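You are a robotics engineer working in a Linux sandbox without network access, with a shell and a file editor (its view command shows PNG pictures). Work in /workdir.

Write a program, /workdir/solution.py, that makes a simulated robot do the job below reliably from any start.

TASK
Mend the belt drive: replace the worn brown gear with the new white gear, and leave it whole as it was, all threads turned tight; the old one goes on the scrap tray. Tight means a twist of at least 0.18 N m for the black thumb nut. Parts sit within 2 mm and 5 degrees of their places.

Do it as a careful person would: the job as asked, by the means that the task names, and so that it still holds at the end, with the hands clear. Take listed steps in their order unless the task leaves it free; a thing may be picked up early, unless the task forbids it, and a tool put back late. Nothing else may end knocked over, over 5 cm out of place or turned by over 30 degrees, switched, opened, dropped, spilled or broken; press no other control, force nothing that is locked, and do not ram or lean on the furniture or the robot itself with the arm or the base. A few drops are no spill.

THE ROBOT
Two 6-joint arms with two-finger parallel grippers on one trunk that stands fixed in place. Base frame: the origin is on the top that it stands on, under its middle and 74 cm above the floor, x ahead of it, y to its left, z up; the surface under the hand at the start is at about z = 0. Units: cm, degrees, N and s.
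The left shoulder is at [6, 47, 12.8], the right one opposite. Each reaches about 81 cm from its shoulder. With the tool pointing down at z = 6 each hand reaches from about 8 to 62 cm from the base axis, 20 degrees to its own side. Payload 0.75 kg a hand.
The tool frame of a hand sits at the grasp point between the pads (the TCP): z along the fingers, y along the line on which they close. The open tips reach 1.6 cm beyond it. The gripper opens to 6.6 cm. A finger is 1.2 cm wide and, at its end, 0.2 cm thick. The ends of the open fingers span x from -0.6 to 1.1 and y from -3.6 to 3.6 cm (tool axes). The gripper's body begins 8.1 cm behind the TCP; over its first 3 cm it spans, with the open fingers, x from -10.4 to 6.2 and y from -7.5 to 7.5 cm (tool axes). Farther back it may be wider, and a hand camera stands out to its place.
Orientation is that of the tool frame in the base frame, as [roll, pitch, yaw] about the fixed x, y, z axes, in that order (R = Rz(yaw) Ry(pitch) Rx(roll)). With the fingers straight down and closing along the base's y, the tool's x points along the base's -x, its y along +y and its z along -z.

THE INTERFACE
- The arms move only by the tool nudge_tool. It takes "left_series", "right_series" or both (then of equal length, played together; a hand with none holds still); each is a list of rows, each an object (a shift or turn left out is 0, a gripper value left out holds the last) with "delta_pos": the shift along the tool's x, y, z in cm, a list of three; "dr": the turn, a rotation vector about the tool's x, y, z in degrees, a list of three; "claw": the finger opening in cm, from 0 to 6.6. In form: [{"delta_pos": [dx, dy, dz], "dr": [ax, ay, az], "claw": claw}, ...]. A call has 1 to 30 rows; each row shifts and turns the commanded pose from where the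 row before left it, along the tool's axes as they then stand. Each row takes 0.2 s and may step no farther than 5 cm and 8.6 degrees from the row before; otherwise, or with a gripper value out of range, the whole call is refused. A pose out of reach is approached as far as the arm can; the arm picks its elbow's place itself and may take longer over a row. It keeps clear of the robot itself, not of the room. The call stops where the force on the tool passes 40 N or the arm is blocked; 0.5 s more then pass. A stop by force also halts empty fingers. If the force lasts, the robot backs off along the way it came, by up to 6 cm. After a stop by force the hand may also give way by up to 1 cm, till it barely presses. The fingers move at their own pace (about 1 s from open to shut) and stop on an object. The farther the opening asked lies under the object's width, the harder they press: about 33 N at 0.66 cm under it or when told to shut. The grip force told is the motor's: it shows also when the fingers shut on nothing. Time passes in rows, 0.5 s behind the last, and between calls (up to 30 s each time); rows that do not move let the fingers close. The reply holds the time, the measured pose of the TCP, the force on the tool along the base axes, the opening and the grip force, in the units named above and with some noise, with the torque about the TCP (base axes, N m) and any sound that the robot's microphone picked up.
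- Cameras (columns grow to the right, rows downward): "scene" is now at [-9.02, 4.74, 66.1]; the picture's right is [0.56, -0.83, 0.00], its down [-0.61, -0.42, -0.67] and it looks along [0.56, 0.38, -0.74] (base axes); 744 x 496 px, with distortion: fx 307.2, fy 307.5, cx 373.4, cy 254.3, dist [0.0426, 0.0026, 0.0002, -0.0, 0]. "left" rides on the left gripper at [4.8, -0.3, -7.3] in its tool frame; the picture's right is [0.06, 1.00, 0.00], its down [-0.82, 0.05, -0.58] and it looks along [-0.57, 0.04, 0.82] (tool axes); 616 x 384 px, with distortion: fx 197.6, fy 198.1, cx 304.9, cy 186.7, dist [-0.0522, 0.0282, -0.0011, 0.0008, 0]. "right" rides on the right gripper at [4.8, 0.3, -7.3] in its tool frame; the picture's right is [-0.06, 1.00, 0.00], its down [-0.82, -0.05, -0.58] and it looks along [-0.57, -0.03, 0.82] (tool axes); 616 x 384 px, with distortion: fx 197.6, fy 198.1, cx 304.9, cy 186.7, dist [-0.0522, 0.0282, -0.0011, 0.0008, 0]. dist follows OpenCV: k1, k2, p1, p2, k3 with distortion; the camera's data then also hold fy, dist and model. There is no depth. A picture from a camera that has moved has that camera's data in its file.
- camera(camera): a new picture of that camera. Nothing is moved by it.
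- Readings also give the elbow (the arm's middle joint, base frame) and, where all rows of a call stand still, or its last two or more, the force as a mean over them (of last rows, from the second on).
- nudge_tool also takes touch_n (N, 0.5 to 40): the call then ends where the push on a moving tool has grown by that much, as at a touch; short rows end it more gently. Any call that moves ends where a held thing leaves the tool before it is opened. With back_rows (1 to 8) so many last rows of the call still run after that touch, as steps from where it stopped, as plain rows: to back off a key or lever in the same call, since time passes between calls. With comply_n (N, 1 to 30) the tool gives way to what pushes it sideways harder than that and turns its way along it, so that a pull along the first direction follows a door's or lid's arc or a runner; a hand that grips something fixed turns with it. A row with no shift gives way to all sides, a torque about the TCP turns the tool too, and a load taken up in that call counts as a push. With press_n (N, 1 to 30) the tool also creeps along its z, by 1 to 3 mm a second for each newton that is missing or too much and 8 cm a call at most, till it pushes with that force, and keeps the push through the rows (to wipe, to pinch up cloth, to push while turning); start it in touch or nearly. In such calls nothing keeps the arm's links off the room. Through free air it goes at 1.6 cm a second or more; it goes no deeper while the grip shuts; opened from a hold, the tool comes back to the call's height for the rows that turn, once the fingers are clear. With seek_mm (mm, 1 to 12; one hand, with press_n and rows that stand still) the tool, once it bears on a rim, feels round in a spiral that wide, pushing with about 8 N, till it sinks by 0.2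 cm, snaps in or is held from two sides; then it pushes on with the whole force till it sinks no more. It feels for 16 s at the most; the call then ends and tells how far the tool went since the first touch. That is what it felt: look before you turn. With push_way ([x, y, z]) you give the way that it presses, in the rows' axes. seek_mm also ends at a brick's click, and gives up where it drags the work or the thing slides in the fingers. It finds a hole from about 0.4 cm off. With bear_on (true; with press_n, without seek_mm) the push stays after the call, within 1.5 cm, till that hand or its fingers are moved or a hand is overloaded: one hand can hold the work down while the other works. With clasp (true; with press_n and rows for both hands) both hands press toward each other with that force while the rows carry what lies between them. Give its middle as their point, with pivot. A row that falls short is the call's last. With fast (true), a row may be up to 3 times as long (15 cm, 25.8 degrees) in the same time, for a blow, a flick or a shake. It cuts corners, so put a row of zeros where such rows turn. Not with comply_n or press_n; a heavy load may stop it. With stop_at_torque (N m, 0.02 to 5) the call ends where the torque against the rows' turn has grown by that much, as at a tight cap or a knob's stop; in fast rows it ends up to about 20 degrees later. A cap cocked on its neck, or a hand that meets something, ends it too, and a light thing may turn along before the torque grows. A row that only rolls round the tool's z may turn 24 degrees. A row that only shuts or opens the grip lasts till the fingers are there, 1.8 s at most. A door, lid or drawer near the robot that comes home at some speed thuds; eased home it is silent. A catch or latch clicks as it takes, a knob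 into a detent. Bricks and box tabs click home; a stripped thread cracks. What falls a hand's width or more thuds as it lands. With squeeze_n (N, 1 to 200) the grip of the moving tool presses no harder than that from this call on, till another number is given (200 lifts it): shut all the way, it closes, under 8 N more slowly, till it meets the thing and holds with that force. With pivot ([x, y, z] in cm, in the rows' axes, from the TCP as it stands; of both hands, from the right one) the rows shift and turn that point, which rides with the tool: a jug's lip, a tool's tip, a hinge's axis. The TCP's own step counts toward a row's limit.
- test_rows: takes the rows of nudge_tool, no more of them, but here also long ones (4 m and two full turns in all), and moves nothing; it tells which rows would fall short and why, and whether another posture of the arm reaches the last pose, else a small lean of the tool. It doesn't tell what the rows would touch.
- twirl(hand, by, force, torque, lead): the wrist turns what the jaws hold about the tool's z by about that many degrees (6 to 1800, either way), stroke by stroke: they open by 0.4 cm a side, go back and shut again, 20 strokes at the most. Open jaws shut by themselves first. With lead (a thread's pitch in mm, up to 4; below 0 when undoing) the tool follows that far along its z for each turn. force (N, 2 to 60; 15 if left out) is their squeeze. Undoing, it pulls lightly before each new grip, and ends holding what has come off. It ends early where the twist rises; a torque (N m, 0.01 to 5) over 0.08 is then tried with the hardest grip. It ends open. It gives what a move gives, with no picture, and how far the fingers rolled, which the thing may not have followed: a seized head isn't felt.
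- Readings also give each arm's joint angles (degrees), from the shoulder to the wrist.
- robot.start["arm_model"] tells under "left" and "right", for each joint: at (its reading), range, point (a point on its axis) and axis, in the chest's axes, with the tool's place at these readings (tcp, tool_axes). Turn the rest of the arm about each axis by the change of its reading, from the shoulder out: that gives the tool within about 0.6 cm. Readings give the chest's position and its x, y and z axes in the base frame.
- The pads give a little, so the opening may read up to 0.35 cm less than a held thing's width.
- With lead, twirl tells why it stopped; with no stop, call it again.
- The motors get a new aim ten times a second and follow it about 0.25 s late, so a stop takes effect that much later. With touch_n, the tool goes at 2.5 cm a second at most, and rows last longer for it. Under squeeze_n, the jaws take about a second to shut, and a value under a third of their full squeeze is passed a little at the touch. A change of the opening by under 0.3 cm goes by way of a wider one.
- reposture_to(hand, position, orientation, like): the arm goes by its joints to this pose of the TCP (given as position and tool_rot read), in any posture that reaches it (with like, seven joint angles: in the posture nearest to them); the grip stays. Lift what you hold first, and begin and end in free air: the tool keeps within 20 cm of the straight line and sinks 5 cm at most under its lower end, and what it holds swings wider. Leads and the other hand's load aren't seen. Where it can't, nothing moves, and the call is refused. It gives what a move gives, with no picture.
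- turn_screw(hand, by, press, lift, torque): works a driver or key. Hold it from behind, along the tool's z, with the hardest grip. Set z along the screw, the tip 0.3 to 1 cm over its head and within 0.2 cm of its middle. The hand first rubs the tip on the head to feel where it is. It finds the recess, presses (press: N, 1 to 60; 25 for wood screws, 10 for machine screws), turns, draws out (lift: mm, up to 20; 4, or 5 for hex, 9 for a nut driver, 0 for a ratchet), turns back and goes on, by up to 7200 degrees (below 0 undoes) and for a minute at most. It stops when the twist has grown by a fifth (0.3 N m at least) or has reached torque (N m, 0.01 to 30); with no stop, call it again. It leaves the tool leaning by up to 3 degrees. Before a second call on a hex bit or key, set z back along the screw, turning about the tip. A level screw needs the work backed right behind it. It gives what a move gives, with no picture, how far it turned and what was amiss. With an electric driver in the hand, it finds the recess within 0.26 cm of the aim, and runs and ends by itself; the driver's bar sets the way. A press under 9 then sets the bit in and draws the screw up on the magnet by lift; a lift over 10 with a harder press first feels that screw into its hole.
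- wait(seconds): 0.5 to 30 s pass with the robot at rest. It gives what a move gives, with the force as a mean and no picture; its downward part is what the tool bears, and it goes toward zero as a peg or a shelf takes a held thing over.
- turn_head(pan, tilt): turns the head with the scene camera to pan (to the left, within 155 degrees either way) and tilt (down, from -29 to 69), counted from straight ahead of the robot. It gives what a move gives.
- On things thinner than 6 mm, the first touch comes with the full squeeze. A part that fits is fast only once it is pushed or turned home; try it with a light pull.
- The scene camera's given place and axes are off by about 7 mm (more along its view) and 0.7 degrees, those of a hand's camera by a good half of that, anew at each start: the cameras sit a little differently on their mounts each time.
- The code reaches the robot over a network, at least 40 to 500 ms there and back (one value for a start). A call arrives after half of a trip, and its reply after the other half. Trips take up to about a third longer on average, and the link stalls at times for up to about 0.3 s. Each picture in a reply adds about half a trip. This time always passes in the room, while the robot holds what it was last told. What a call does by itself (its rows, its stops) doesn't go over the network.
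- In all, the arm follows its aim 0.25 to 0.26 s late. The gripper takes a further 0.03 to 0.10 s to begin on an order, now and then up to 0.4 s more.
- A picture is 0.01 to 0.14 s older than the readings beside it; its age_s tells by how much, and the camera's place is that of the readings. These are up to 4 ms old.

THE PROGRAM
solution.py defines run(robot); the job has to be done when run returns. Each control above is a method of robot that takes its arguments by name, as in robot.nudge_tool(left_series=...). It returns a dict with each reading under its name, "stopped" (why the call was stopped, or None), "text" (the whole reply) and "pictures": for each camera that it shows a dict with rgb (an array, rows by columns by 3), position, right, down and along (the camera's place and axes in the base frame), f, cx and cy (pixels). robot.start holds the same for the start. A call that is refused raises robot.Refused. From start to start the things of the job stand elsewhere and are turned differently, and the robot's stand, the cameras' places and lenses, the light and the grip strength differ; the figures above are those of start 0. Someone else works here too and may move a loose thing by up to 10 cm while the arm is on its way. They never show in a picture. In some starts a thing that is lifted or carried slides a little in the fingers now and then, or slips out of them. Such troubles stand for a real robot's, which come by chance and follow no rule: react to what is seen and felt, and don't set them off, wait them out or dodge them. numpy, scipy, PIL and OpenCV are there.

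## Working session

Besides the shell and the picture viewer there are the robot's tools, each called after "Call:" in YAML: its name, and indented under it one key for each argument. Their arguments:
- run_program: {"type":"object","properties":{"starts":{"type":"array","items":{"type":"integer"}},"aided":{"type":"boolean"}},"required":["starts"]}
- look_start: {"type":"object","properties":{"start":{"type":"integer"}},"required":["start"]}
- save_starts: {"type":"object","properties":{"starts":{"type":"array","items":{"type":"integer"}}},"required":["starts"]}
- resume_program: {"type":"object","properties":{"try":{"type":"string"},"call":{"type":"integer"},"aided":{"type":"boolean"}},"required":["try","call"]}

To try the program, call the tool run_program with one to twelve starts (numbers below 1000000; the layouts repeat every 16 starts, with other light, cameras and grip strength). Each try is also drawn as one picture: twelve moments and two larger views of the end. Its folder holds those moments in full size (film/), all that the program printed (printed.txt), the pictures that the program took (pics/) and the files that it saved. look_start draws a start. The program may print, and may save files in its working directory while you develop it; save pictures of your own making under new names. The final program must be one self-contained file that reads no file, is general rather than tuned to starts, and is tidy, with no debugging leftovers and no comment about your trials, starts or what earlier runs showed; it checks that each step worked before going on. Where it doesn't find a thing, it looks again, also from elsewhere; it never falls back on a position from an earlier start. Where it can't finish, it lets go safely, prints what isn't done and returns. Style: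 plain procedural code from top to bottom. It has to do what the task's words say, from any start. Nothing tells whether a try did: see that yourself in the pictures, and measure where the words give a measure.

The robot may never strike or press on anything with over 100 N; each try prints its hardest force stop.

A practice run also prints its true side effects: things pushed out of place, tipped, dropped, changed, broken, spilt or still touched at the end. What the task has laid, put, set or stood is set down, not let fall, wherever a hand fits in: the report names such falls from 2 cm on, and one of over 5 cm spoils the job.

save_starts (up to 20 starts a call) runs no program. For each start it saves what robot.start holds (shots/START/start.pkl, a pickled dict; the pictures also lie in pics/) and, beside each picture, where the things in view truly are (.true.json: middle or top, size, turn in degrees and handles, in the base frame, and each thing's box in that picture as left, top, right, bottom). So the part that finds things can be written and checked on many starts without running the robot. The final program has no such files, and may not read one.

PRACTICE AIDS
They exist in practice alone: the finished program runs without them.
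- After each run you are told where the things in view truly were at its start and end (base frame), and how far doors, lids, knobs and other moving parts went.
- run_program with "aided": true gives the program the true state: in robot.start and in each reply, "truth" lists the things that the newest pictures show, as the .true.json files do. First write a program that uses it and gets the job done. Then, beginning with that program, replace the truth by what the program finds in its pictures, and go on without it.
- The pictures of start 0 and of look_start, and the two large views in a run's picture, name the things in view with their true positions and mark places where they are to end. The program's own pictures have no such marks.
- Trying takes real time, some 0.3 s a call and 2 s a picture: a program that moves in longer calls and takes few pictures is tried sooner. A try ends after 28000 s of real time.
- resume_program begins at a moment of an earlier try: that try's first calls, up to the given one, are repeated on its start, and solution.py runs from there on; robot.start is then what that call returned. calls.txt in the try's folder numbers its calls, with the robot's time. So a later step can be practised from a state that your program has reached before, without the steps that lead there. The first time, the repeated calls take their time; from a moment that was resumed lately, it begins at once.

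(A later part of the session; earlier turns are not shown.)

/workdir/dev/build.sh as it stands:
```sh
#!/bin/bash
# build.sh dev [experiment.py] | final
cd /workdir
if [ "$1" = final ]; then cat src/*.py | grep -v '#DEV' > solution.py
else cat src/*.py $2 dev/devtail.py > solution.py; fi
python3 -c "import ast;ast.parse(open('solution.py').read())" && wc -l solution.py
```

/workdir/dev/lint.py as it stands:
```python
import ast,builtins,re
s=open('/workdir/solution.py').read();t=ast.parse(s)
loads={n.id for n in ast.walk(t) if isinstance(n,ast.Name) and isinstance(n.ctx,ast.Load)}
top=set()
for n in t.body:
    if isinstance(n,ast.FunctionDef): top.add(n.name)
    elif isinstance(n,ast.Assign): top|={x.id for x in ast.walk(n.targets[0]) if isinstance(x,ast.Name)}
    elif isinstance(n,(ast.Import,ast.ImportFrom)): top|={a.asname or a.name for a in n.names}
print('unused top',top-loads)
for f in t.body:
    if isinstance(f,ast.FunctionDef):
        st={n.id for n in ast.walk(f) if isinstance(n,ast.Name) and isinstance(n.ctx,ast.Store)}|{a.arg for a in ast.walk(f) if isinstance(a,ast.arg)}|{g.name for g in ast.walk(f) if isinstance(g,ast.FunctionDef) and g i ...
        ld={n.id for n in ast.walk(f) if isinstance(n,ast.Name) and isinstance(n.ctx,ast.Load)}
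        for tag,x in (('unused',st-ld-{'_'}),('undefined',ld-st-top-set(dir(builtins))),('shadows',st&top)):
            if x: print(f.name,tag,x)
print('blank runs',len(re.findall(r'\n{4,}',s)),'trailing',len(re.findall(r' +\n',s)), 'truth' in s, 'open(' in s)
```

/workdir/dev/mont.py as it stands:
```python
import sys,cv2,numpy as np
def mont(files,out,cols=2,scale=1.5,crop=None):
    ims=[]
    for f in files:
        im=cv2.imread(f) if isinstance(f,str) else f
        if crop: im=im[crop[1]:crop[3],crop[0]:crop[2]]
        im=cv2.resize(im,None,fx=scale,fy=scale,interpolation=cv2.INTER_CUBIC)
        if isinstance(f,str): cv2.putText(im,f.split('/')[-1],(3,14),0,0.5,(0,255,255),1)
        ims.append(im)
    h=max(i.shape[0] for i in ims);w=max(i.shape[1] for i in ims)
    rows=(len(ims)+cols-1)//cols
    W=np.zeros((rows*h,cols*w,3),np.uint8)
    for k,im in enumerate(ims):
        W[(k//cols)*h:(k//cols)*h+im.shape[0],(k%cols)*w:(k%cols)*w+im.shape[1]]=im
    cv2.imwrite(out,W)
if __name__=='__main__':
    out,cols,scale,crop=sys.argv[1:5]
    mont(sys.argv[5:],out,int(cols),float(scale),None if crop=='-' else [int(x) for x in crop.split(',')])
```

Call:
run_program:
  starts: [3,5,0,29]
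  aided: true

```text
start 3: the program ran to its end; ended at 184 s after 140 calls; force stops 0; side effects: none; picture: runs/022_start3/film.png
truly, at the start (base frame, cm): white gear middle [38.9, 37.0, 1.5], turned -161.0 degrees; blue gear middle [39.5, 13.5, 7.5], turned -90.0 degrees; gear cover middle [39.5, 17.0, 10.1], turned -90.0 degrees; black thumb nut middle [39.5, 25.8, 10.0], turned -90.0 degrees; black thumb nut middle [39.5, 8.2, 10.0], turned -90.0 degrees; worn brown gear middle [39.5, 17.8, 6.9], turned -90.0 degrees; scrap tray top [41.5, -10.0, 0.4], turned -93.0 degrees; green sensor middle [36.5, -29.5, 2.8], turned -90.0 degrees; blue pusher middle [15.0, -34.0, 2.5], turned -98.0 degrees; sensor stand middle [36.5, -29.5, 0.9], turned -90.0 degrees; drive leaflet middle [62.1, 8.4, 13.3], turned -88.0 degrees; orange bridge middle [21.0, -18.0, 1.1], turned -86.0 degrees
truly, at the end (base frame, cm): white gear middle [25.6, 17.5, 1.5], turned -5.0 degrees; blue gear middle [39.5, 13.5, 7.5], turned -90.0 degrees; gear cover middle [39.5, 17.0, 10.1], turned -90.0 degrees; black thumb nut middle [39.5, 25.8, 10.0], turned -90.0 degrees; black thumb nut middle [39.5, 8.2, 10.0], turned -90.0 degrees; worn brown gear middle [39.5, 17.8, 6.9], turned -90.0 degrees; scrap tray top [41.5, -10.0, 0.4], turned -93.0 degrees; green sensor middle [36.5, -29.5, 2.8], turned -90.0 degrees; scrap tray middle [41.5, -10.0, 1.1], turned -93.0 degrees; blue pusher middle [15.0, -34.0, 2.5], turned -98.0 degrees; sensor stand middle [36.5, -29.5, 0.9], turned -90.0 degrees; drive leaflet middle [62.1, 8.4, 13.3], turned -88.0 degrees; orange bridge middle [21.0, -18.0, 1.1], turned -86.0 degrees
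shoved white gear to -4.6 -5.9 lean 30
fetched
True 83 s
calls 141 pics 26 cpu 16

start 5: the program ran to its end; ended at 145 s after 116 calls; force stops 0; side effects: none; picture: runs/022_start5/film.png
truly, at the start (base frame, cm): white gear middle [38.9, 21.6, 1.5], turned 97.0 degrees; blue gear middle [29.5, 23.5, 7.5], turned -90.0 degrees; gear cover middle [29.5, 27.0, 10.1], turned -90.0 degrees; black thumb nut middle [29.5, 35.8, 10.0], turned -90.0 degrees; black thumb nut middle [29.5, 18.2, 10.0], turned -90.0 degrees; worn brown gear middle [29.5, 27.8, 6.9], turned -90.0 degrees; scrap tray top [31.5, 0.0, 0.4], turned -93.0 degrees; feeder leaflet middle [57.4, -54.0, 13.3], turned -90.0 degrees; drive leaflet middle [55.6, 18.2, 13.3], turned -95.0 degrees; green sensor middle [26.5, -19.5, 2.8], turned -90.0 degrees; sensor stand middle [26.5, -19.5, 0.9], turned -90.0 degrees
truly, at the end (base frame, cm): white gear middle [16.0, 26.5, 1.5], turned 42.0 degrees; blue gear middle [29.5, 23.5, 7.5], turned -90.0 degrees; gear cover middle [29.5, 27.0, 10.1], turned -90.0 degrees; black thumb nut middle [29.5, 18.2, 10.0], turned -90.0 degrees; worn brown gear middle [29.5, 27.8, 6.9], turned -90.0 degrees; scrap tray top [31.5, 0.0, 0.4], turned -93.0 degrees; scrap tray middle [31.5, 0.0, 1.1], turned -93.0 degrees; feeder leaflet middle [57.4, -54.0, 13.3], turned -90.0 degrees; orange bridge middle [11.0, -8.0, 1.1], turned -86.0 degrees; drive leaflet middle [55.6, 18.2, 13.3], turned -95.0 degrees; green sensor middle [26.5, -19.5, 2.8], turned -90.0 degrees; sensor stand middle [26.5, -19.5, 0.9], turned -90.0 degrees
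shoved white gear to 5.2 -5.3 lean 22
fetched
True 77 s
calls 117 pics 23 cpu 16

start 0: the program ran to its end; ended at 148 s after 106 calls; force stops 0; side effects: none; picture: runs/022_start0/film.png
truly, at the start (base frame, cm): white gear middle [37.6, 30.7, 1.5], turned -112.0 degrees; blue gear middle [29.5, 23.5, 7.5], turned -90.0 degrees; gear cover middle [29.5, 27.0, 10.1], turned -90.0 degrees; black thumb nut middle [29.5, 35.8, 10.0], turned -90.0 degrees; black thumb nut middle [29.5, 18.2, 10.0], turned -90.0 degrees; worn brown gear middle [29.5, 27.8, 6.9], turned -90.0 degrees; scrap tray top [31.5, 0.0, 0.4], turned -93.0 degrees; feeder leaflet middle [57.4, -54.0, 13.3], turned -90.0 degrees; drive leaflet middle [56.4, 27.8, 13.3], turned -86.0 degrees; green sensor middle [26.5, -19.5, 2.8], turned -90.0 degrees; sensor stand middle [26.5, -19.5, 0.9], turned -90.0 degrees
truly, at the end (base frame, cm): white gear middle [16.4, 23.9, 1.5], turned 0.0 degrees; blue gear middle [29.5, 23.5, 7.5], turned -90.0 degrees; gear cover middle [29.5, 27.0, 10.1], turned -90.0 degrees; black thumb nut middle [29.5, 18.2, 10.0], turned -90.0 degrees; worn brown gear middle [29.5, 27.8, 6.9], turned -90.0 degrees; scrap tray top [31.5, 0.0, 0.4], turned -93.0 degrees; scrap tray middle [31.5, 0.0, 1.1], turned -93.0 degrees; orange bridge middle [11.0, -8.0, 1.1], turned -86.0 degrees; feeder leaflet middle [57.4, -54.0, 13.3], turned -90.0 degrees; drive leaflet middle [56.4, 27.8, 13.3], turned -86.0 degrees; green sensor middle [26.5, -19.5, 2.8], turned -90.0 degrees; sensor stand middle [26.5, -19.5, 0.9], turned -90.0 degrees
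shoved white gear to 5.0 3.7 lean 25
fetched
True 76 s
calls 107 pics 24 cpu 17

start 29: the program ran to its end; ended at 145 s after 89 calls; force stops 0; side effects: none; picture: runs/022_start29/film.png
truly, at the start (base frame, cm): white gear middle [43.6, 27.8, 1.5], turned 17.0 degrees; blue gear middle [34.5, 23.5, 7.5], turned -90.0 degrees; gear cover middle [34.5, 27.0, 10.1], turned -90.0 degrees; black thumb nut middle [34.5, 35.8, 10.0], turned -90.0 degrees; black thumb nut middle [34.5, 18.2, 10.0], turned -90.0 degrees; worn brown gear middle [34.5, 27.8, 6.9], turned -90.0 degrees; scrap tray top [36.5, 0.0, 0.4], turned -93.0 degrees; green sensor middle [31.5, -19.5, 2.8], turned -90.0 degrees; feeder leaflet middle [62.4, -54.0, 13.3], turned -90.0 degrees; drive leaflet middle [61.5, 24.2, 13.3], turned -86.0 degrees; sensor stand middle [31.5, -19.5, 0.9], turned -90.0 degrees; blue pusher middle [10.0, -24.0, 2.5], turned -98.0 degrees
truly, at the end (base frame, cm): white gear middle [20.5, 27.2, 1.5], turned -17.0 degrees; blue gear middle [34.5, 23.5, 7.5], turned -90.0 degrees; gear cover middle [34.5, 27.0, 10.1], turned -90.0 degrees; black thumb nut middle [34.5, 35.8, 10.0], turned -90.0 degrees; black thumb nut middle [34.5, 18.2, 10.0], turned -90.0 degrees; worn brown gear middle [34.5, 27.8, 6.9], turned -90.0 degrees; scrap tray top [36.5, 0.0, 0.4], turned -93.0 degrees; scrap tray middle [36.5, 0.0, 1.1], turned -93.0 degrees; orange bridge middle [16.0, -8.0, 1.1], turned -86.0 degrees; green sensor middle [31.5, -19.5, 2.8], turned -90.0 degrees; feeder leaflet middle [62.4, -54.0, 13.3], turned -90.0 degrees; drive leaflet middle [61.5, 24.2, 13.3], turned -86.0 degrees; sensor stand middle [31.5, -19.5,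 0.9], turned -90.0 degrees
shoved white gear to 5.1 0.9 lean 23
fetched
True 49 s
calls 90 pics 21 cpu 16
```

```bash
cd /workdir && for s in 3 5 0 29; do echo "== $s"; grep -v -E "settle|match|lower|sight|offsets|grip|lifted|released|SPOT" runs/022_start$s/say.txt | awk '/===== fetch/{f=1} f' | head -30 | cut -c1-150; done
```

```text
== 3
70 ===== fetch white gear 96.4
79 way_out white gear 4.66 4.26 29.3 [1.03]
94 pinched 126.6 [-5.14 -5.96  2.04] [28.1 -0.4] q6 92.3 F [2.2, -6.4, 0.4] [0.17, 0.13, 0.13] w 5.88 8.5
95 drawn 128.8 [-7.77 -6.23  2.43] [28.2 -0.7] q6 96.7 F [6.1, -10.4, -6.8] [-0.32, -0.03, -0.21] w 5.89 8.9
107 roomiest white gear 0.23 roll 45.0 lean 0.0
121 back_away 0.92
123 HOLD white gear 0.78 [ 0.01 -0.01  0.09] [-0.   0.4  0. ]
124 free_place white gear [27. 18.] 0.67 -4.5
125 roomiest white gear 1.12 roll -0.01 lean 0.44
129 HOLD white gear 0.63 [0. 0. 0.] [-0.  -0.2  0. ]
137 ===== withdraw hand 179.7
== 5
52 ===== fetch white gear 64.2
61 way_out white gear 5.45 5.05 20.0 [0.93]
73 pinched 94.4 [ 5.73 -5.07  2.17] [-19.5  -0.2] q6 -150.3 F [-3.4, 2.9, 1.1] [-0.08, 0.11, 0.02] w 5.88 9.4
74 drawn 95.9 [ 7.75 -4.92  2.32] [-19.6  -0.1] q6 -151.0 F [-9.7, 6.7, 1.2] [-0.19, -0.19, 0.12] w 5.88 9.2
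85 roomiest white gear 0.2 roll 30.0 lean 0.0
95 back_away 0.98
97 HOLD white gear 0.8 [ 0.04 -0.   -0.06] [-0.1  0.2  0. ]
98 free_place white gear [16. 27.] 0.37 -4.54
99 roomiest white gear 1.13 roll 0.02 lean 0.19
103 HOLD white gear 0.73 [ 0.01  0.   -0.03] [0.2 0.  0. ]
110 HOLD white gear 0.74 [-0.02  0.04  0.05] [ 0.9  0.2 -0. ]
113 ===== withdraw hand 141.4
== 0
50 ===== fetch white gear 68.4
57 way_out white gear 5.21 4.81 21.85 [0.16]
66 pinched 94.3 [5.49 3.89 2.13] [-21.3   0.1] q6 -157.3 F [0.3, 1.0, 0.3] [0.02, -0.06, -0.06] w 5.87 8.8
67 drawn 95.9 [7.79 3.83 2.39] [-21.   -0.2] q6 -158.1 F [-10.6, 4.3, 1.1] [-0.12, -0.3, 0.08] w 5.61 0.2
78 roomiest white gear 0.71 roll -150.0 lean 0.0
88 back_away 1.07
90 HOLD white gear 0.77 [0.   0.01 0.05] [ 0.2 -0.  -0. ]
91 free_place white gear [16. 24.] -0.25 -4.52
92 roomiest white gear 1.12 roll -0.01 lean 0.16
96 HOLD white gear 0.69 [ 0.01  0.   -0.46] [-0.4 -0.2 -0. ]
103 ===== withdraw hand 144.7
== 29
53 ===== fetch white gear 91.4
62 roomiest white gear 0.72 roll 0.0 lean 24.0
73 HOLD white gear 0.66 [ 0.03 -0.02  0.07] [-0.   0.4  0. ]
74 free_place white gear [20. 27.] -0.66 -4.49
75 roomiest white gear 1.11 roll -0.01 lean 24.35
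79 HOLD white gear 0.73 [-0.   -0.01 -0.01] [0.  0.1 0. ]
86 ===== withdraw hand 140.8
```

```bash
cd /workdir && dev/build.sh final && python3 dev/lint.py; awk 'length>120' solution.py; cp solution.py tmp/final_023.py; rm -rf tmp/src_023; cp -r src tmp/src_023
```

```text
1280 solution.py
unused top {'run'}
persist undefined {'setback'}
blank runs 0 trailing 0 False True
```

Call:
run_program:
  starts: [125]

```text
start 125: the program ran to its end; ended at 853 s after 679 calls; force stops 0; side effects: none; picture: runs/023_start125/film.png
truly, at the start (base frame, cm): white gear middle [43.6, 27.8, 1.5], turned 17.0 degrees; blue gear middle [34.5, 23.5, 7.5], turned -90.0 degrees; gear cover middle [34.5, 27.0, 10.1], turned -90.0 degrees; black thumb nut middle [34.5, 35.8, 10.0], turned -90.0 degrees; black thumb nut middle [34.5, 18.2, 10.0], turned -90.0 degrees; worn brown gear middle [34.5, 27.8, 6.9], turned -90.0 degrees; scrap tray top [36.5, 0.0, 0.4], turned -93.0 degrees; drive leaflet middle [61.5, 24.2, 13.3], turned -86.0 degrees; green sensor middle [31.5, -19.5, 2.8], turned -90.0 degrees; feeder leaflet middle [62.4, -54.0, 13.3], turned -90.0 degrees; sensor stand middle [31.5, -19.5, 0.9], turned -90.0 degrees
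truly, at the end (base frame, cm): white gear middle [34.5, 27.8, 6.9], turned 177.0 degrees; blue gear middle [34.5, 23.5, 7.5], turned -91.0 degrees; gear cover middle [34.5, 27.0, 10.1], turned -90.0 degrees; black thumb nut middle [34.5, 35.8, 10.0], turned -173.0 degrees; black thumb nut middle [34.5, 18.2, 10.0], turned 165.0 degrees; worn brown gear middle [36.5, -0.1, 1.9], turned -113.0 degrees; scrap tray top [36.5, 0.0, 0.4], turned -93.0 degrees; scrap tray middle [36.5, 0.0, 1.1], turned -93.0 degrees; green sensor middle [31.5, -19.5, 2.8], turned -90.0 degrees; orange bridge middle [16.0, -8.0, 1.1], turned -86.0 degrees; sensor stand middle [31.5, -19.5, 0.9], turned -90.0 degrees; drive leaflet middle [61.5, 24.2, 13.3], turned -86.0 degrees; blue pusher middle [10.0, -24.0, 2.5], turned -98.0 degrees; feeder leaflet middle [62.4, -54.0, 13.3], turned -90.0 degrees
second nut: turned tight with 0.37 N m
first nut: turned tight with 0.34 N m
The belt drive is mended.
```

```bash
cd /workdir && tail -3 dev/lint.py; cat dev/sheet.py; grep -n "squeeze_n" runs/023_start125/calls.txt | cut -c1-140 | head -30; head -5 runs/023_start125/calls.txt | cut -c1-200
```

```text
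        for tag,x in (('unused',st-ld-{'_'}),('undefined',ld-st-top-set(dir(builtins))),('shadows',st&top)):
            if x: print(f.name,tag,x)
print('blank runs',len(re.findall(r'\n{4,}',s)),'trailing',len(re.findall(r' +\n',s)), 'truth' in s, 'open(' in s)
import sys,glob,cv2
sys.path.insert(0,'/workdir/dev')
from mont import mont
def sheet(run,t0,t1):
    cams=[l.split() for l in open(f'/workdir/runs/{run}/calls.txt') if l.strip().endswith('camera')]
    files=sorted([f for f in glob.glob(f'/workdir/runs/{run}/pics/*.png') if not f.split('/')[-1].startswith('000')],key=lambda f:int(f.split('/')[-1].split('_')[0]))[-len(cams):]
    ims=[]
    for c,f in zip(cams,files):
        if t0<=float(c[1])<=t1:
            im=cv2.resize(cv2.imread(f),(308,192),interpolation=cv2.INTER_AREA)
            cv2.putText(im,f'{run[9:]} #{c[0]} {c[1]}s',(3,14),0,0.5,(0,0,255),1);ims.append(im)
    return ims
if __name__=='__main__':
    a=sys.argv[1:];ims=[]
    for k in range(0,len(a),3): ims+=sheet(a[k],float(a[k+1]),float(a[k+2]))
    mont(ims,'/tmp/a.png',5,1);print(len(ims))
1 1.1 s turn_head
2 1.2 s camera
3 4.1 s nudge_tool
4 6.1 s nudge_tool
5 7.0 s nudge_tool
```

Call:
run_program:
  starts: [136,137,138,139,140,141,142,143,144,145,146,147]

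```text
start 136: the program ran to its end; ended at 938 s after 619 calls; force stops 0; side effects: none; picture: runs/024_start136/film.png
truly, at the start (base frame, cm): white gear middle [11.7, 32.9, 1.5], turned -100.0 degrees; blue gear middle [29.5, 13.5, 7.5], turned -90.0 degrees; gear cover middle [29.5, 17.0, 10.1], turned -90.0 degrees; black thumb nut middle [29.5, 25.8, 10.0], turned -90.0 degrees; black thumb nut middle [29.5, 8.2, 10.0], turned -90.0 degrees; worn brown gear middle [29.5, 17.8, 6.9], turned -90.0 degrees; scrap tray top [31.5, -10.0, 0.4], turned -93.0 degrees; green sensor middle [26.5, -29.5, 2.8], turned -90.0 degrees; drive leaflet middle [51.0, 20.5, 13.3], turned -88.0 degrees; sensor stand middle [26.5, -29.5, 0.9], turned -90.0 degrees; feeder leaflet middle [57.4, -64.0, 13.3], turned -90.0 degrees; blue pusher middle [5.0, -34.0, 2.5], turned -98.0 degrees
truly, at the end (base frame, cm): white gear middle [29.5, 17.7, 6.9], turned -2.0 degrees; blue gear middle [29.5, 13.5, 7.5], turned -95.0 degrees; gear cover middle [29.4, 16.9, 10.1], turned -90.0 degrees; black thumb nut middle [29.5, 25.8, 10.0], turned -155.0 degrees; black thumb nut middle [29.5, 8.2, 10.0], turned -134.0 degrees; worn brown gear middle [31.6, -10.2, 1.9], turned -105.0 degrees; scrap tray top [31.5, -10.0, 0.4], turned -93.0 degrees; scrap tray middle [31.5, -10.0, 1.1], turned -93.0 degrees; green sensor middle [26.5, -29.5, 2.8], turned -90.0 degrees; orange bridge middle [11.0, -18.0, 1.1], turned -86.0 degrees; sensor stand middle [26.5, -29.5, 0.9], turned -90.0 degrees; drive leaflet middle [51.0, 20.5, 13.3], turned -88.0 degrees; feeder leaflet middle [57.4, -64.0, 13.3], turned -90.0 degrees; blue pusher middle [5.0, -34.0, 2.5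], turned -98.0 degrees
second nut: turned tight with 0.35 N m
first nut: turned tight with 0.33 N m
The belt drive is mended.

start 137: the program ran to its end; ended at 944 s after 605 calls; force stops 0; side effects: none; picture: runs/024_start137/film.png
truly, at the start (base frame, cm): white gear middle [12.0, 17.0, 1.5], turned -155.0 degrees; blue gear middle [29.5, 23.5, 7.5], turned -90.0 degrees; gear cover middle [29.5, 27.0, 10.1], turned -90.0 degrees; black thumb nut middle [29.5, 35.8, 10.0], turned -90.0 degrees; black thumb nut middle [29.5, 18.2, 10.0], turned -90.0 degrees; worn brown gear middle [29.5, 27.8, 6.9], turned -90.0 degrees; scrap tray top [31.5, 0.0, 0.4], turned -93.0 degrees; drive leaflet middle [51.7, 34.3, 13.3], turned -102.0 degrees; feeder leaflet middle [57.4, -54.0, 13.3], turned -90.0 degrees; green sensor middle [26.5, -19.5, 2.8], turned -90.0 degrees; sensor stand middle [26.5, -19.5, 0.9], turned -90.0 degrees
truly, at the end (base frame, cm): white gear middle [29.5, 27.7, 6.9], turned -80.0 degrees; blue gear middle [29.5, 23.5, 7.5], turned -93.0 degrees; gear cover middle [29.5, 26.9, 10.1], turned -90.0 degrees; black thumb nut middle [29.5, 35.8, 10.0], turned -171.0 degrees; black thumb nut middle [29.5, 18.2, 10.0], turned -152.0 degrees; worn brown gear middle [31.2, 0.0, 1.9], turned -150.0 degrees; scrap tray top [31.5, 0.0, 0.4], turned -93.0 degrees; scrap tray middle [31.5, 0.0, 1.1], turned -93.0 degrees; green sensor middle [26.5, -19.5, 2.8], turned -90.0 degrees; sensor stand middle [26.5, -19.5, 0.9], turned -90.0 degrees; orange bridge middle [11.0, -8.0, 1.1], turned -86.0 degrees; feeder leaflet middle [57.4, -54.0, 13.3], turned -90.0 degrees; drive leaflet middle [51.7, 34.3, 13.3],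 turned -102.0 degrees; blue pusher middle [5.0, -24.0, 2.5], turned -98.0 degrees
second nut: turned tight with 0.38 N m
first nut: turned tight with 0.36 N m
The belt drive is mended.

start 138: the program ran to its end; ended at 1089 s after 679 calls; force stops 0; side effects: none; picture: runs/024_start138/film.png
truly, at the start (base frame, cm): white gear middle [28.4, 45.5, 1.5], turned -119.0 degrees; blue gear middle [39.5, 13.5, 7.5], turned -90.0 degrees; gear cover middle [39.5, 17.0, 10.1], turned -90.0 degrees; black thumb nut middle [39.5, 25.8, 10.0], turned -90.0 degrees; black thumb nut middle [39.5, 8.2, 10.0], turned -90.0 degrees; worn brown gear middle [39.5, 17.8, 6.9], turned -90.0 degrees; scrap tray top [41.5, -10.0, 0.4], turned -93.0 degrees; green sensor middle [36.5, -29.5, 2.8], turned -90.0 degrees; blue pusher middle [15.0, -34.0, 2.5], turned -98.0 degrees; sensor stand middle [36.5, -29.5, 0.9], turned -90.0 degrees; drive leaflet middle [61.0, 21.7, 13.3], turned -107.0 degrees; orange bridge middle [21.0, -18.0, 1.1], turned -86.0 degrees
truly, at the end (base frame, cm): white gear middle [39.5, 17.8, 6.9], turned -113.0 degrees; blue gear middle [39.5, 13.5, 7.5], turned -82.0 degrees; gear cover middle [39.5, 16.9, 10.1], turned -90.0 degrees; black thumb nut middle [39.5, 25.8, 10.0], turned -160.0 degrees; black thumb nut middle [39.5, 8.2, 10.0], turned 170.0 degrees; worn brown gear middle [41.4, -10.4, 1.9], turned -107.0 degrees; scrap tray top [41.5, -10.0, 0.4], turned -93.0 degrees; scrap tray middle [41.5, -10.0, 1.1], turned -93.0 degrees; orange bridge middle [21.0, -18.0, 1.1], turned -86.0 degrees; green sensor middle [36.5, -29.5, 2.8], turned -90.0 degrees; sensor stand middle [36.5, -29.5, 0.9], turned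 -90.0 degrees; drive leaflet middle [61.0, 21.7, 13.3], turned -107.0 degrees; blue pusher middle [15.0, -34.0, 2.5], turned -98.0 degrees
blue gear: it isn't where it was
second nut: turned tight with 0.34 N m
first nut: turned tight with 0.35 N m
The belt drive is mended.

start 139: the program ran to its end; ended at 857 s after 662 calls; force stops 0; side effects: none; picture: runs/024_start139/film.png
truly, at the start (base frame, cm): white gear middle [49.7, 20.2, 1.5], turned -49.0 degrees; blue gear middle [39.5, 13.5, 7.5], turned -90.0 degrees; gear cover middle [39.5, 17.0, 10.1], turned -90.0 degrees; black thumb nut middle [39.5, 25.8, 10.0], turned -90.0 degrees; black thumb nut middle [39.5, 8.2, 10.0], turned -90.0 degrees; worn brown gear middle [39.5, 17.8, 6.9], turned -90.0 degrees; scrap tray top [41.5, -10.0, 0.4], turned -93.0 degrees; green sensor middle [36.5, -29.5, 2.8], turned -90.0 degrees; blue pusher middle [15.0, -34.0, 2.5], turned -98.0 degrees; sensor stand middle [36.5, -29.5, 0.9], turned -90.0 degrees; drive leaflet middle [65.5, 15.8, 13.3], turned -89.0 degrees; orange bridge middle [21.0, -18.0, 1.1], turned -86.0 degrees
truly, at the end (base frame, cm): white gear middle [39.5, 17.7, 6.9], turned 103.0 degrees; blue gear middle [39.5, 13.5, 7.5], turned -96.0 degrees; gear cover middle [39.5, 17.0, 10.1], turned -90.0 degrees; black thumb nut middle [39.5, 25.8, 10.0], turned -163.0 degrees; black thumb nut middle [39.5, 8.2, 10.0], turned 171.0 degrees; worn brown gear middle [41.1, -10.2, 1.9], turned -107.0 degrees; scrap tray top [41.5, -10.0, 0.4], turned -93.0 degrees; scrap tray middle [41.5, -10.0, 1.1], turned -93.0 degrees; orange bridge middle [21.0, -18.0, 1.1], turned -86.0 degrees; green sensor middle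 [36.5, -29.5, 2.8], turned -90.0 degrees; sensor stand middle [36.5, -29.5, 0.9], turned -90.0 degrees; drive leaflet middle [65.5, 15.8, 13.3], turned -89.0 degrees; blue pusher middle [15.0, -34.0, 2.5], turned -98.0 degrees
second nut: turned tight with 0.34 N m
first nut: turned tight with 0.35 N m
The belt drive is mended.

start 140: the program ran to its end; ended at 1158 s after 646 calls; force stops 0; side effects: none; picture: runs/024_start140/film.png
truly, at the start (base frame, cm): white gear middle [32.2, 35.8, 1.5], turned -99.0 degrees; blue gear middle [29.5, 13.5, 7.5], turned -90.0 degrees; gear cover middle [29.5, 17.0, 10.1], turned -90.0 degrees; black thumb nut middle [29.5, 25.8, 10.0], turned -90.0 degrees; black thumb nut middle [29.5, 8.2, 10.0], turned -90.0 degrees; worn brown gear middle [29.5, 17.8, 6.9], turned -90.0 degrees; scrap tray top [31.5, -10.0, 0.4], turned -93.0 degrees; green sensor middle [26.5, -29.5, 2.8], turned -90.0 degrees; sensor stand middle [26.5, -29.5, 0.9], turned -90.0 degrees; feeder leaflet middle [57.4, -64.0, 13.3], turned -90.0 degrees; blue pusher middle [5.0, -34.0, 2.5], turned -98.0 degrees
truly, at the end (base frame, cm): white gear middle [29.5, 17.8, 6.9], turned -74.0 degrees; blue gear middle [29.5, 13.5, 7.5], turned -89.0 degrees; gear cover middle [29.6, 16.9, 10.1], turned -90.0 degrees; black thumb nut middle [29.5, 25.8, 10.0], turned 110.0 degrees; black thumb nut middle [29.5, 8.2, 10.0], turned 173.0 degrees; worn brown gear middle [31.3, -9.8, 1.9], turned -104.0 degrees; scrap tray top [31.5, -10.0, 0.4], turned -93.0 degrees; scrap tray middle [31.5, -10.0, 1.1], turned -93.0 degrees; orange bridge middle [11.0, -18.0, 1.1], turned -86.0 degrees; green sensor middle [26.5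, -29.5, 2.8], turned -90.0 degrees; drive leaflet middle [55.6, 6.6, 13.3], turned -97.0 degrees; sensor stand middle [26.5, -29.5, 0.9], turned -90.0 degrees; feeder leaflet middle [57.4, -64.0, 13.3], turned -90.0 degrees; blue pusher middle [5.0, -34.0, 2.5], turned -98.0 degrees
second nut: turned tight with 0.38 N m
first nut: turned tight with 0.33 N m
The belt drive is mended.

start 141: the program ran to its end; ended at 873 s after 616 calls; force stops 0; side effects: none; picture: runs/024_start141/film.png
truly, at the start (base frame, cm): white gear middle [43.6, 27.8, 1.5], turned 17.0 degrees; blue gear middle [34.5, 23.5, 7.5], turned -90.0 degrees; gear cover middle [34.5, 27.0, 10.1], turned -90.0 degrees; black thumb nut middle [34.5, 35.8, 10.0], turned -90.0 degrees; black thumb nut middle [34.5, 18.2, 10.0], turned -90.0 degrees; worn brown gear middle [34.5, 27.8, 6.9], turned -90.0 degrees; scrap tray top [36.5, 0.0, 0.4], turned -93.0 degrees; green sensor middle [31.5, -19.5, 2.8], turned -90.0 degrees; feeder leaflet middle [62.4, -54.0, 13.3], turned -90.0 degrees; sensor stand middle [31.5, -19.5, 0.9], turned -90.0 degrees; blue pusher middle [10.0, -24.0, 2.5], turned -98.0 degrees; drive leaflet middle [61.5, 24.2, 13.3], turned -86.0 degrees
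truly, at the end (base frame, cm): white gear middle [34.5, 27.7, 6.9], turned -177.0 degrees; blue gear middle [34.5, 23.5, 7.5], turned -100.0 degrees; gear cover middle [34.4, 27.0, 10.1], turned -90.0 degrees; black thumb nut middle [34.5, 35.8, 10.0], turned -179.0 degrees; black thumb nut middle [34.5, 18.2, 10.0], turned -151.0 degrees; worn brown gear middle [36.7, -0.2, 1.9], turned -113.0 degrees; scrap tray top [36.5, 0.0, 0.4], turned -93.0 degrees; scrap tray middle [36.5, 0.0, 1.1], turned -93.0 degrees; green sensor middle [31.5, -19.5, 2.8], turned -90.0 degrees; orange bridge middle [16.0, -8.0, 1.1], turned -86.0 degrees; sensor stand middle [31.5, -19.5, 0.9], turned -90.0 degrees; drive leaflet middle [61.5, 24.2, 13.3], turned -86.0 degrees; blue pusher middle [10.0, -24.0, 2.5], turned -98.0 degrees; feeder leaflet middle [62.4, -54.0, 13.3], turned -90.0 degrees
second nut: turned tight with 0.34 N m
first nut: turned tight with 0.36 N m
The belt drive is mended.

start 142: the program ran to its end; ended at 876 s after 610 calls; force stops 0; side effects: none; picture: runs/024_start142/film.png
truly, at the start (base frame, cm): white gear middle [12.9, 35.2, 1.5], turned -71.0 degrees; blue gear middle [34.5, 23.5, 7.5], turned -90.0 degrees; gear cover middle [34.5, 27.0, 10.1], turned -90.0 degrees; black thumb nut middle [34.5, 35.8, 10.0], turned -90.0 degrees; black thumb nut middle [34.5, 18.2, 10.0], turned -90.0 degrees; worn brown gear middle [34.5, 27.8, 6.9], turned -90.0 degrees; scrap tray top [36.5, 0.0, 0.4], turned -93.0 degrees; drive leaflet middle [55.4, 39.3, 13.3], turned -103.0 degrees; green sensor middle [31.5, -19.5, 2.8], turned -90.0 degrees; feeder leaflet middle [62.4, -54.0, 13.3], turned -90.0 degrees; sensor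 stand middle [31.5, -19.5, 0.9], turned -90.0 degrees; blue pusher middle [10.0, -24.0, 2.5], turned -98.0 degrees
truly, at the end (base frame, cm): white gear middle [34.5, 27.7, 6.9], turned -10.0 degrees; blue gear middle [34.5, 23.5, 7.5], turned -90.0 degrees; gear cover middle [34.4, 27.0, 10.1], turned -90.0 degrees; black thumb nut middle [34.5, 35.8, 10.0], turned 141.0 degrees; black thumb nut middle [34.5, 18.2, 10.0], turned -158.0 degrees; worn brown gear middle [36.6, 0.0, 1.9], turned -112.0 degrees; scrap tray top [36.5, 0.0, 0.4], turned -93.0 degrees; scrap tray middle [36.5, 0.0, 1.1], turned -93.0 degrees; green sensor middle [31.5, -19.5, 2.8], turned -90.0 degrees; orange bridge middle [16.0, -8.0, 1.1], turned -86.0 degrees; sensor stand middle [31.5, -19.5, 0.9], turned -90.0 degrees; feeder leaflet middle [62.4, -54.0, 13.3], turned -90.0 degrees; blue pusher middle [10.0, -24.0, 2.5], turned -98.0 degrees; drive leaflet middle [55.4, 39.3, 13.3], turned -103.0 degrees
second nut: turned tight with 0.34 N m
first nut: turned tight with 0.38 N m
The belt drive is mended.

start 143: the program ran to its end; ended at 819 s after 620 calls; force stops 0; side effects: none; picture: runs/024_start143/film.png
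truly, at the start (base frame, cm): white gear middle [34.8, 48.8, 1.5], turned 65.0 degrees; blue gear middle [34.5, 18.5, 7.5], turned -90.0 degrees; gear cover middle [34.5, 22.0, 10.1], turned -90.0 degrees; black thumb nut middle [34.5, 30.8, 10.0], turned -90.0 degrees; black thumb nut middle [34.5, 13.2, 10.0], turned -90.0 degrees; worn brown gear middle [34.5, 22.8, 6.9], turned -90.0 degrees; scrap tray top [36.5, -5.0, 0.4], turned -93.0 degrees; green sensor middle [31.5, -24.5, 2.8], turned -90.0 degrees; sensor stand middle [31.5, -24.5, 0.9], turned -90.0 degrees; drive leaflet middle [58.5, 25.2, 13.3], turned -83.0 degrees; blue pusher middle [10.0, -29.0, 2.5], turned -98.0 degrees; feeder leaflet middle [62.4, -59.0, 13.3], turned -90.0 degrees
truly, at the end (base frame, cm): white gear middle [34.5, 22.7, 6.9], turned 62.0 degrees; blue gear middle [34.5, 18.5, 7.5], turned -90.0 degrees; gear cover middle [34.5, 22.0, 10.1], turned -90.0 degrees; black thumb nut middle [34.5, 30.8, 10.0], turned 163.0 degrees; black thumb nut middle [34.5, 13.2, 10.0], turned -151.0 degrees; worn brown gear middle [36.5, -5.3, 1.9], turned -109.0 degrees; scrap tray top [36.5, -5.0, 0.4], turned -93.0 degrees; scrap tray middle [36.5, -5.0, 1.1], turned -93.0 degrees; green sensor middle [31.5, -24.5, 2.8], turned -90.0 degrees; orange bridge middle [16.0, -13.0, 1.1], turned -86.0 degrees; sensor stand middle [31.5, -24.5, 0.9], turned -90.0 degrees; drive leaflet middle [58.5, 25.2, 13.3], turned -83.0 degrees; blue pusher middle [10.0, -29.0, 2.5], turned -98.0 degrees; feeder leaflet middle [62.4, -59.0, 13.3], turned -90.0 degrees
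second nut: turned tight with 0.38 N m
first nut: turned tight with 0.34 N m
The belt drive is mended.

start 144: the program ran to its end; ended at 909 s after 609 calls; force stops 0; side effects: none; picture: runs/024_start144/film.png
truly, at the start (base frame, cm): white gear middle [37.6, 30.7, 1.5], turned -112.0 degrees; blue gear middle [29.5, 23.5, 7.5], turned -90.0 degrees; gear cover middle [29.5, 27.0, 10.1], turned -90.0 degrees; black thumb nut middle [29.5, 35.8, 10.0], turned -90.0 degrees; black thumb nut middle [29.5, 18.2, 10.0], turned -90.0 degrees; worn brown gear middle [29.5, 27.8, 6.9], turned -90.0 degrees; scrap tray top [31.5, 0.0, 0.4], turned -93.0 degrees; drive leaflet middle [56.4, 27.8, 13.3], turned -86.0 degrees; feeder leaflet middle [57.4, -54.0, 13.3], turned -90.0 degrees; green sensor middle [26.5, -19.5, 2.8], turned -90.0 degrees; sensor stand middle [26.5, -19.5, 0.9], turned -90.0 degrees
truly, at the end (base frame, cm): white gear middle [29.5, 27.8, 6.9], turned 67.0 degrees; blue gear middle [29.5, 23.5, 7.5], turned -96.0 degrees; gear cover middle [29.5, 27.0, 10.1], turned -90.0 degrees; black thumb nut middle [29.5, 35.8, 10.0], turned -169.0 degrees; black thumb nut middle [29.5, 18.2, 10.0], turned -151.0 degrees; worn brown gear middle [31.7, -0.3, 1.9], turned -151.0 degrees; scrap tray top [31.5, 0.0, 0.4], turned -93.0 degrees; scrap tray middle [31.5, 0.0, 1.1], turned -93.0 degrees; green sensor middle [26.5, -19.5, 2.8], turned -90.0 degrees; sensor stand middle [26.5, -19.5, 0.9], turned -90.0 degrees; orange bridge middle [11.0, -8.0, 1.1], turned -86.0 degrees; feeder leaflet middle [57.4, -54.0, 13.3], turned -90.0 degrees; drive leaflet middle [56.4, 27.8, 13.3], turned -86.0 degrees; blue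 pusher middle [5.0, -24.0, 2.5], turned -98.0 degrees
blue gear: it isn't where it was
second nut: turned tight with 0.33 N m
first nut: turned tight with 0.34 N m
The belt drive is mended.

start 145: the program ran to its end; ended at 1088 s after 689 calls; force stops 0; side effects: none; picture: runs/024_start145/film.png
truly, at the start (base frame, cm): white gear middle [25.7, 40.2, 1.5], turned -163.0 degrees; blue gear middle [39.5, 23.5, 7.5], turned -90.0 degrees; gear cover middle [39.5, 27.0, 10.1], turned -90.0 degrees; black thumb nut middle [39.5, 35.8, 10.0], turned -90.0 degrees; black thumb nut middle [39.5, 18.2, 10.0], turned -90.0 degrees; worn brown gear middle [39.5, 27.8, 6.9], turned -90.0 degrees; scrap tray top [41.5, 0.0, 0.4], turned -93.0 degrees; drive leaflet middle [59.7, 30.7, 13.3], turned -103.0 degrees; green sensor middle [36.5, -19.5, 2.8], turned -90.0 degrees; blue pusher middle [15.0, -24.0, 2.5], turned -98.0 degrees; sensor stand middle [36.5, -19.5, 0.9], turned -90.0 degrees; feeder leaflet middle [67.4, -54.0, 13.3], turned -90.0 degrees
truly, at the end (base frame, cm): white gear middle [39.5, 27.7, 6.9], turned -143.0 degrees; blue gear middle [39.5, 23.5, 7.5], turned -91.0 degrees; gear cover middle [39.4, 27.1, 10.1], turned -90.0 degrees; black thumb nut middle [39.5, 35.8, 10.0], turned 48.0 degrees; black thumb nut middle [39.5, 18.2, 10.0], turned 145.0 degrees; worn brown gear middle [41.2, -0.1, 1.9], turned -113.0 degrees; scrap tray top [41.5, 0.0, 0.4], turned -93.0 degrees; scrap tray middle [41.5, 0.0, 1.1], turned -93.0 degrees; green sensor middle [36.5, -19.5, 2.8], turned -90.0 degrees; orange bridge middle [21.0, -8.0, 1.1], turned -86.0 degrees; sensor stand middle [36.5, -19.5, 0.9], turned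 -90.0 degrees; drive leaflet middle [59.7, 30.7, 13.3], turned -103.0 degrees; blue pusher middle [15.0, -24.0, 2.5], turned -98.0 degrees; feeder leaflet middle [67.4, -54.0, 13.3], turned -90.0 degrees
white gear: it doesn't sit on its seat
second nut: turned tight with 0.35 N m
first nut: turned tight with 0.34 N m
The belt drive is mended.

start 146: the program ran to its end; ended at 874 s after 684 calls; force stops 0; side effects: none; picture: runs/024_start146/film.png
truly, at the start (base frame, cm): white gear middle [32.3, 42.9, 1.5], turned -108.0 degrees; blue gear middle [34.5, 18.5, 7.5], turned -90.0 degrees; gear cover middle [34.5, 22.0, 10.1], turned -90.0 degrees; black thumb nut middle [34.5, 30.8, 10.0], turned -90.0 degrees; black thumb nut middle [34.5, 13.2, 10.0], turned -90.0 degrees; worn brown gear middle [34.5, 22.8, 6.9], turned -90.0 degrees; scrap tray top [36.5, -5.0, 0.4], turned -93.0 degrees; green sensor middle [31.5, -24.5, 2.8], turned -90.0 degrees; drive leaflet middle [56.9, 29.1, 13.3], turned -101.0 degrees; sensor stand middle [31.5, -24.5, 0.9], turned -90.0 degrees; blue pusher middle [10.0, -29.0, 2.5], turned -98.0 degrees; feeder leaflet middle [62.4, -59.0, 13.3], turned -90.0 degrees
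truly, at the end (base frame, cm): white gear middle [34.5, 22.7, 6.9], turned -101.0 degrees; blue gear middle [34.5, 18.5, 7.5], turned -98.0 degrees; gear cover middle [34.5, 21.9, 10.1], turned -90.0 degrees; black thumb nut middle [34.5, 30.8, 10.0], turned 177.0 degrees; black thumb nut middle [34.5, 13.2, 10.0], turned -156.0 degrees; worn brown gear middle [36.4, -5.1, 1.9], turned -109.0 degrees; scrap tray top [36.5, -5.0, 0.4], turned -93.0 degrees; scrap tray middle [36.5, -5.0, 1.1], turned -93.0 degrees; green sensor middle [31.5, -24.5, 2.8], turned -90.0 degrees; orange bridge middle [16.0, -13.0, 1.1], turned -86.0 degrees; sensor stand middle [31.5, -24.5, 0.9], turned -90.0 degrees; drive leaflet middle [56.9, 29.1, 13.3], turned -101.0 degrees; blue pusher middle [10.0, -29.0, 2.5], turned -98.0 degrees; feeder leaflet middle [62.4, -59.0, 13.3], turned -90.0 degrees
second nut: turned tight with 0.33 N m
first nut: turned tight with 0.34 N m
The belt drive is mended.

start 147: the program ran to its end; ended at 1190 s after 727 calls; force stops 0; side effects: none; picture: runs/024_start147/film.png
truly, at the start (base frame, cm): white gear middle [38.9, 37.0, 1.5], turned -161.0 degrees; blue gear middle [39.5, 13.5, 7.5], turned -90.0 degrees; gear cover middle [39.5, 17.0, 10.1], turned -90.0 degrees; black thumb nut middle [39.5, 25.8, 10.0], turned -90.0 degrees; black thumb nut middle [39.5, 8.2, 10.0], turned -90.0 degrees; worn brown gear middle [39.5, 17.8, 6.9], turned -90.0 degrees; scrap tray top [41.5, -10.0, 0.4], turned -93.0 degrees; green sensor middle [36.5, -29.5, 2.8], turned -90.0 degrees; blue pusher middle [15.0, -34.0, 2.5], turned -98.0 degrees; sensor stand middle [36.5, -29.5, 0.9], turned -90.0 degrees; drive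 leaflet middle [62.1, 8.4, 13.3], turned -88.0 degrees; orange bridge middle [21.0, -18.0, 1.1], turned -86.0 degrees
truly, at the end (base frame, cm): white gear middle [39.5, 17.7, 6.9], turned -144.0 degrees; blue gear middle [39.5, 13.5, 7.5], turned -90.0 degrees; gear cover middle [39.5, 17.0, 10.1], turned -90.0 degrees; black thumb nut middle [39.5, 25.8, 10.0], turned 70.0 degrees; black thumb nut middle [39.5, 8.2, 10.0], turned 131.0 degrees; worn brown gear middle [41.7, -10.2, 1.9], turned -108.0 degrees; scrap tray top [41.5, -10.0, 0.4], turned -93.0 degrees; scrap tray middle [41.5, -10.0, 1.1], turned -93.0 degrees; drive leaflet middle [62.1, 8.4, 13.3], turned -88.0 degrees; orange bridge middle [21.0, -18.0, 1.1], turned -86.0 degrees; green sensor middle [36.5, -29.5, 2.8], turned -90.0 degrees; sensor stand middle [36.5, -29.5, 0.9], turned -90.0 degrees; blue pusher middle [15.0, -34.0, 2.5], turned -98.0 degrees
second nut: turned tight with 0.34 N m
first nut: turned tight with 0.37 N m
The belt drive is mended.
```

View /workdir/runs/024_start145/film.png

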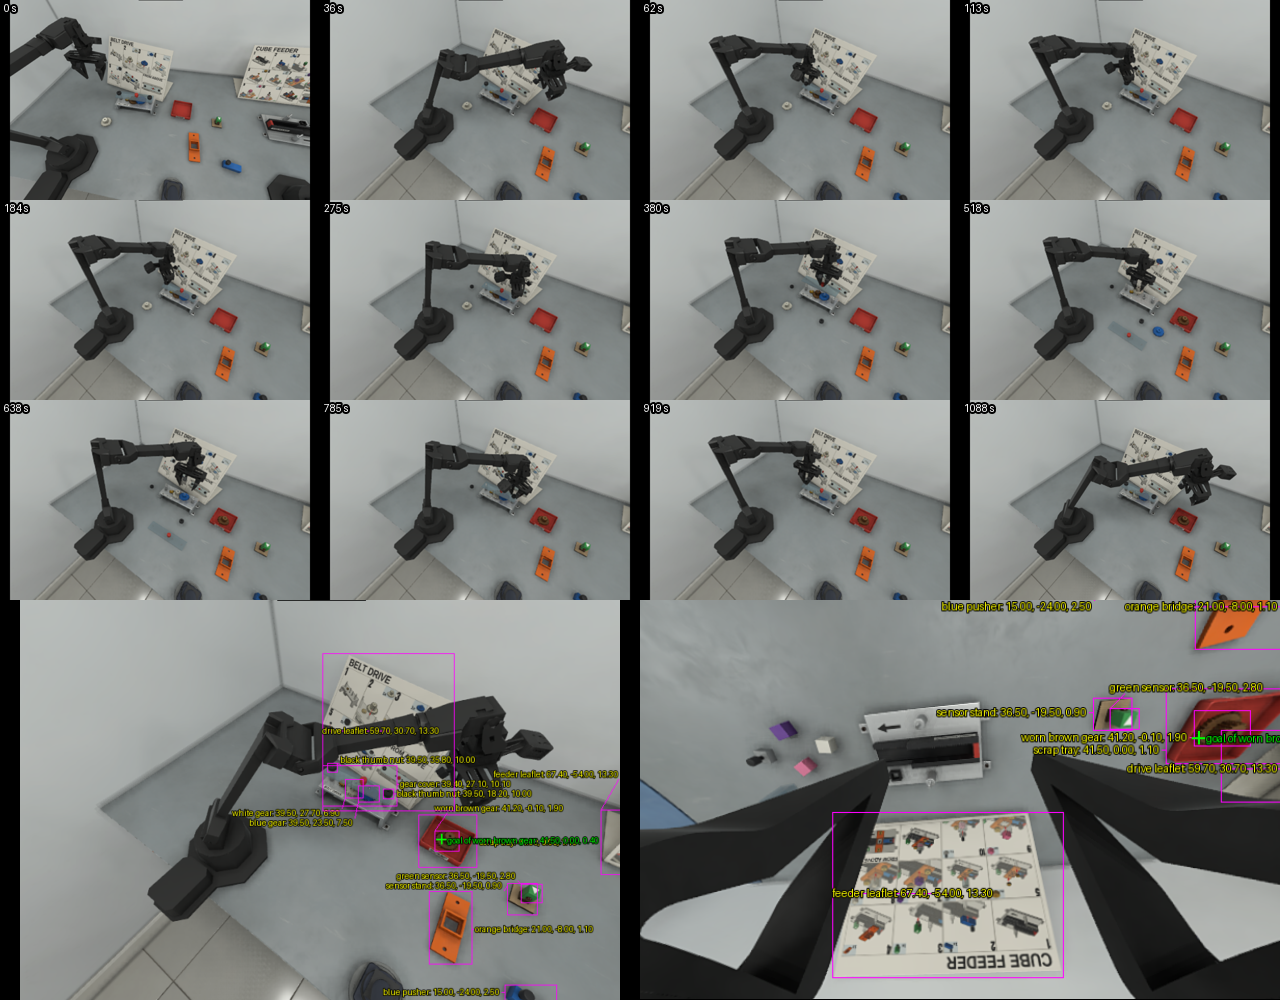

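```bash
cd /workdir; ls runs/024_start145 runs/024_start145/film; cat runs/024_start145/printed.txt; for s in 138 144 145; do awk '/camera/{printf "%s ", $2}' runs/024_start$s/calls.txt; echo; done
```

```text
runs/024_start145:
calls.txt
film
film.png
pics
printed.txt
solution.py

runs/024_start145/film:
00_0s.png
01_36s.png
02_62s.png
03_113s.png
04_184s.png
05_275s.png
06_380s.png
07_518s.png
08_638s.png
09_785s.png
10_919s.png
11_1088s.png
white gear: it doesn't sit on its seat
second nut: turned tight with 0.35 N m
first nut: turned tight with 0.34 N m
The belt drive is mended.
1.7 9.0 10.8 13.8 15.9 19.6 25.3 29.3 31.4 39.1 41.8 47.9 49.3 56.1 63.0 77.6 93.5 107.4 124.2 137.6 151.1 162.8 173.2 180.6 185.2 185.9 195.7 202.8 216.2 230.1 247.5 268.2 281.7 297.0 311.6 323.1 335.0 346.1 346.9 354.3 373.3 381.4 393.3 394.1 402.4 421.8 430.7 440.8 449.4 461.2 468.5 483.2 494.6 500.0 509.5 516.9 546.2 554.0 561.1 566.4 570.1 575.1 584.5 592.7 623.2 631.3 641.3 652.1 659.0 680.0 688.1 693.6 710.5 717.6 729.2 750.5 773.4 788.3 801.5 821.2 843.8 861.0 877.5 885.6 890.7 899.1 905.5 915.9 938.3 961.1 977.2 998.2 1012.2 1030.2 1054.7 1071.4 1082.8 1084.2 
1.5 8.6 9.8 12.3 14.1 17.5 22.8 26.0 27.7 33.1 35.3 38.9 43.7 48.5 52.3 53.5 58.3 65.1 78.3 91.4 103.7 117.8 131.9 145.9 156.1 165.0 174.3 174.8 181.9 187.9 202.1 214.4 229.3 244.7 257.9 275.1 284.5 294.6 304.1 304.6 311.8 321.2 328.5 338.8 339.4 346.8 355.6 363.3 372.2 379.9 391.7 398.3 406.2 409.9 416.5 426.4 434.9 444.4 461.6 468.4 472.7 477.3 479.6 483.9 491.4 498.0 515.4 523.0 531.2 539.5 546.0 559.3 565.9 570.6 582.3 588.8 601.2 617.4 632.0 647.0 662.5 679.1 697.0 714.3 728.4 735.4 739.9 747.9 753.3 769.6 783.4 798.7 812.7 825.1 843.5 863.2 878.6 894.8 904.0 905.2 
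1.8 8.9 10.6 13.3 15.5 19.1 24.7 28.3 30.4 35.9 38.5 44.4 45.4 51.3 57.6 78.3 92.8 106.0 119.3 136.8 150.6 163.8 177.2 190.4 200.4 210.1 219.5 220.2 228.5 236.3 251.0 265.2 280.6 298.2 311.5 325.0 338.5 349.6 360.5 361.1 367.9 376.9 385.2 396.4 397.2 405.7 415.4 423.9 433.8 443.1 458.6 466.1 477.8 486.7 491.8 506.6 513.0 535.8 539.0 552.8 554.9 578.8 586.0 590.8 605.8 613.1 634.2 641.7 650.1 658.6 666.0 684.7 691.3 697.8 708.3 715.5 732.9 750.9 775.2 788.8 802.7 815.8 836.5 860.1 868.1 886.6 894.4 899.4 908.6 914.9 926.2 943.4 959.4 976.7 995.3 1012.1 1032.7 1052.6 1072.0 1082.1 1083.5 
```

```bash
cd /workdir && python3 dev/sheet.py 024_start138 560 593 024_start144 472 492 024_start145 500 587
```

```text
19
```

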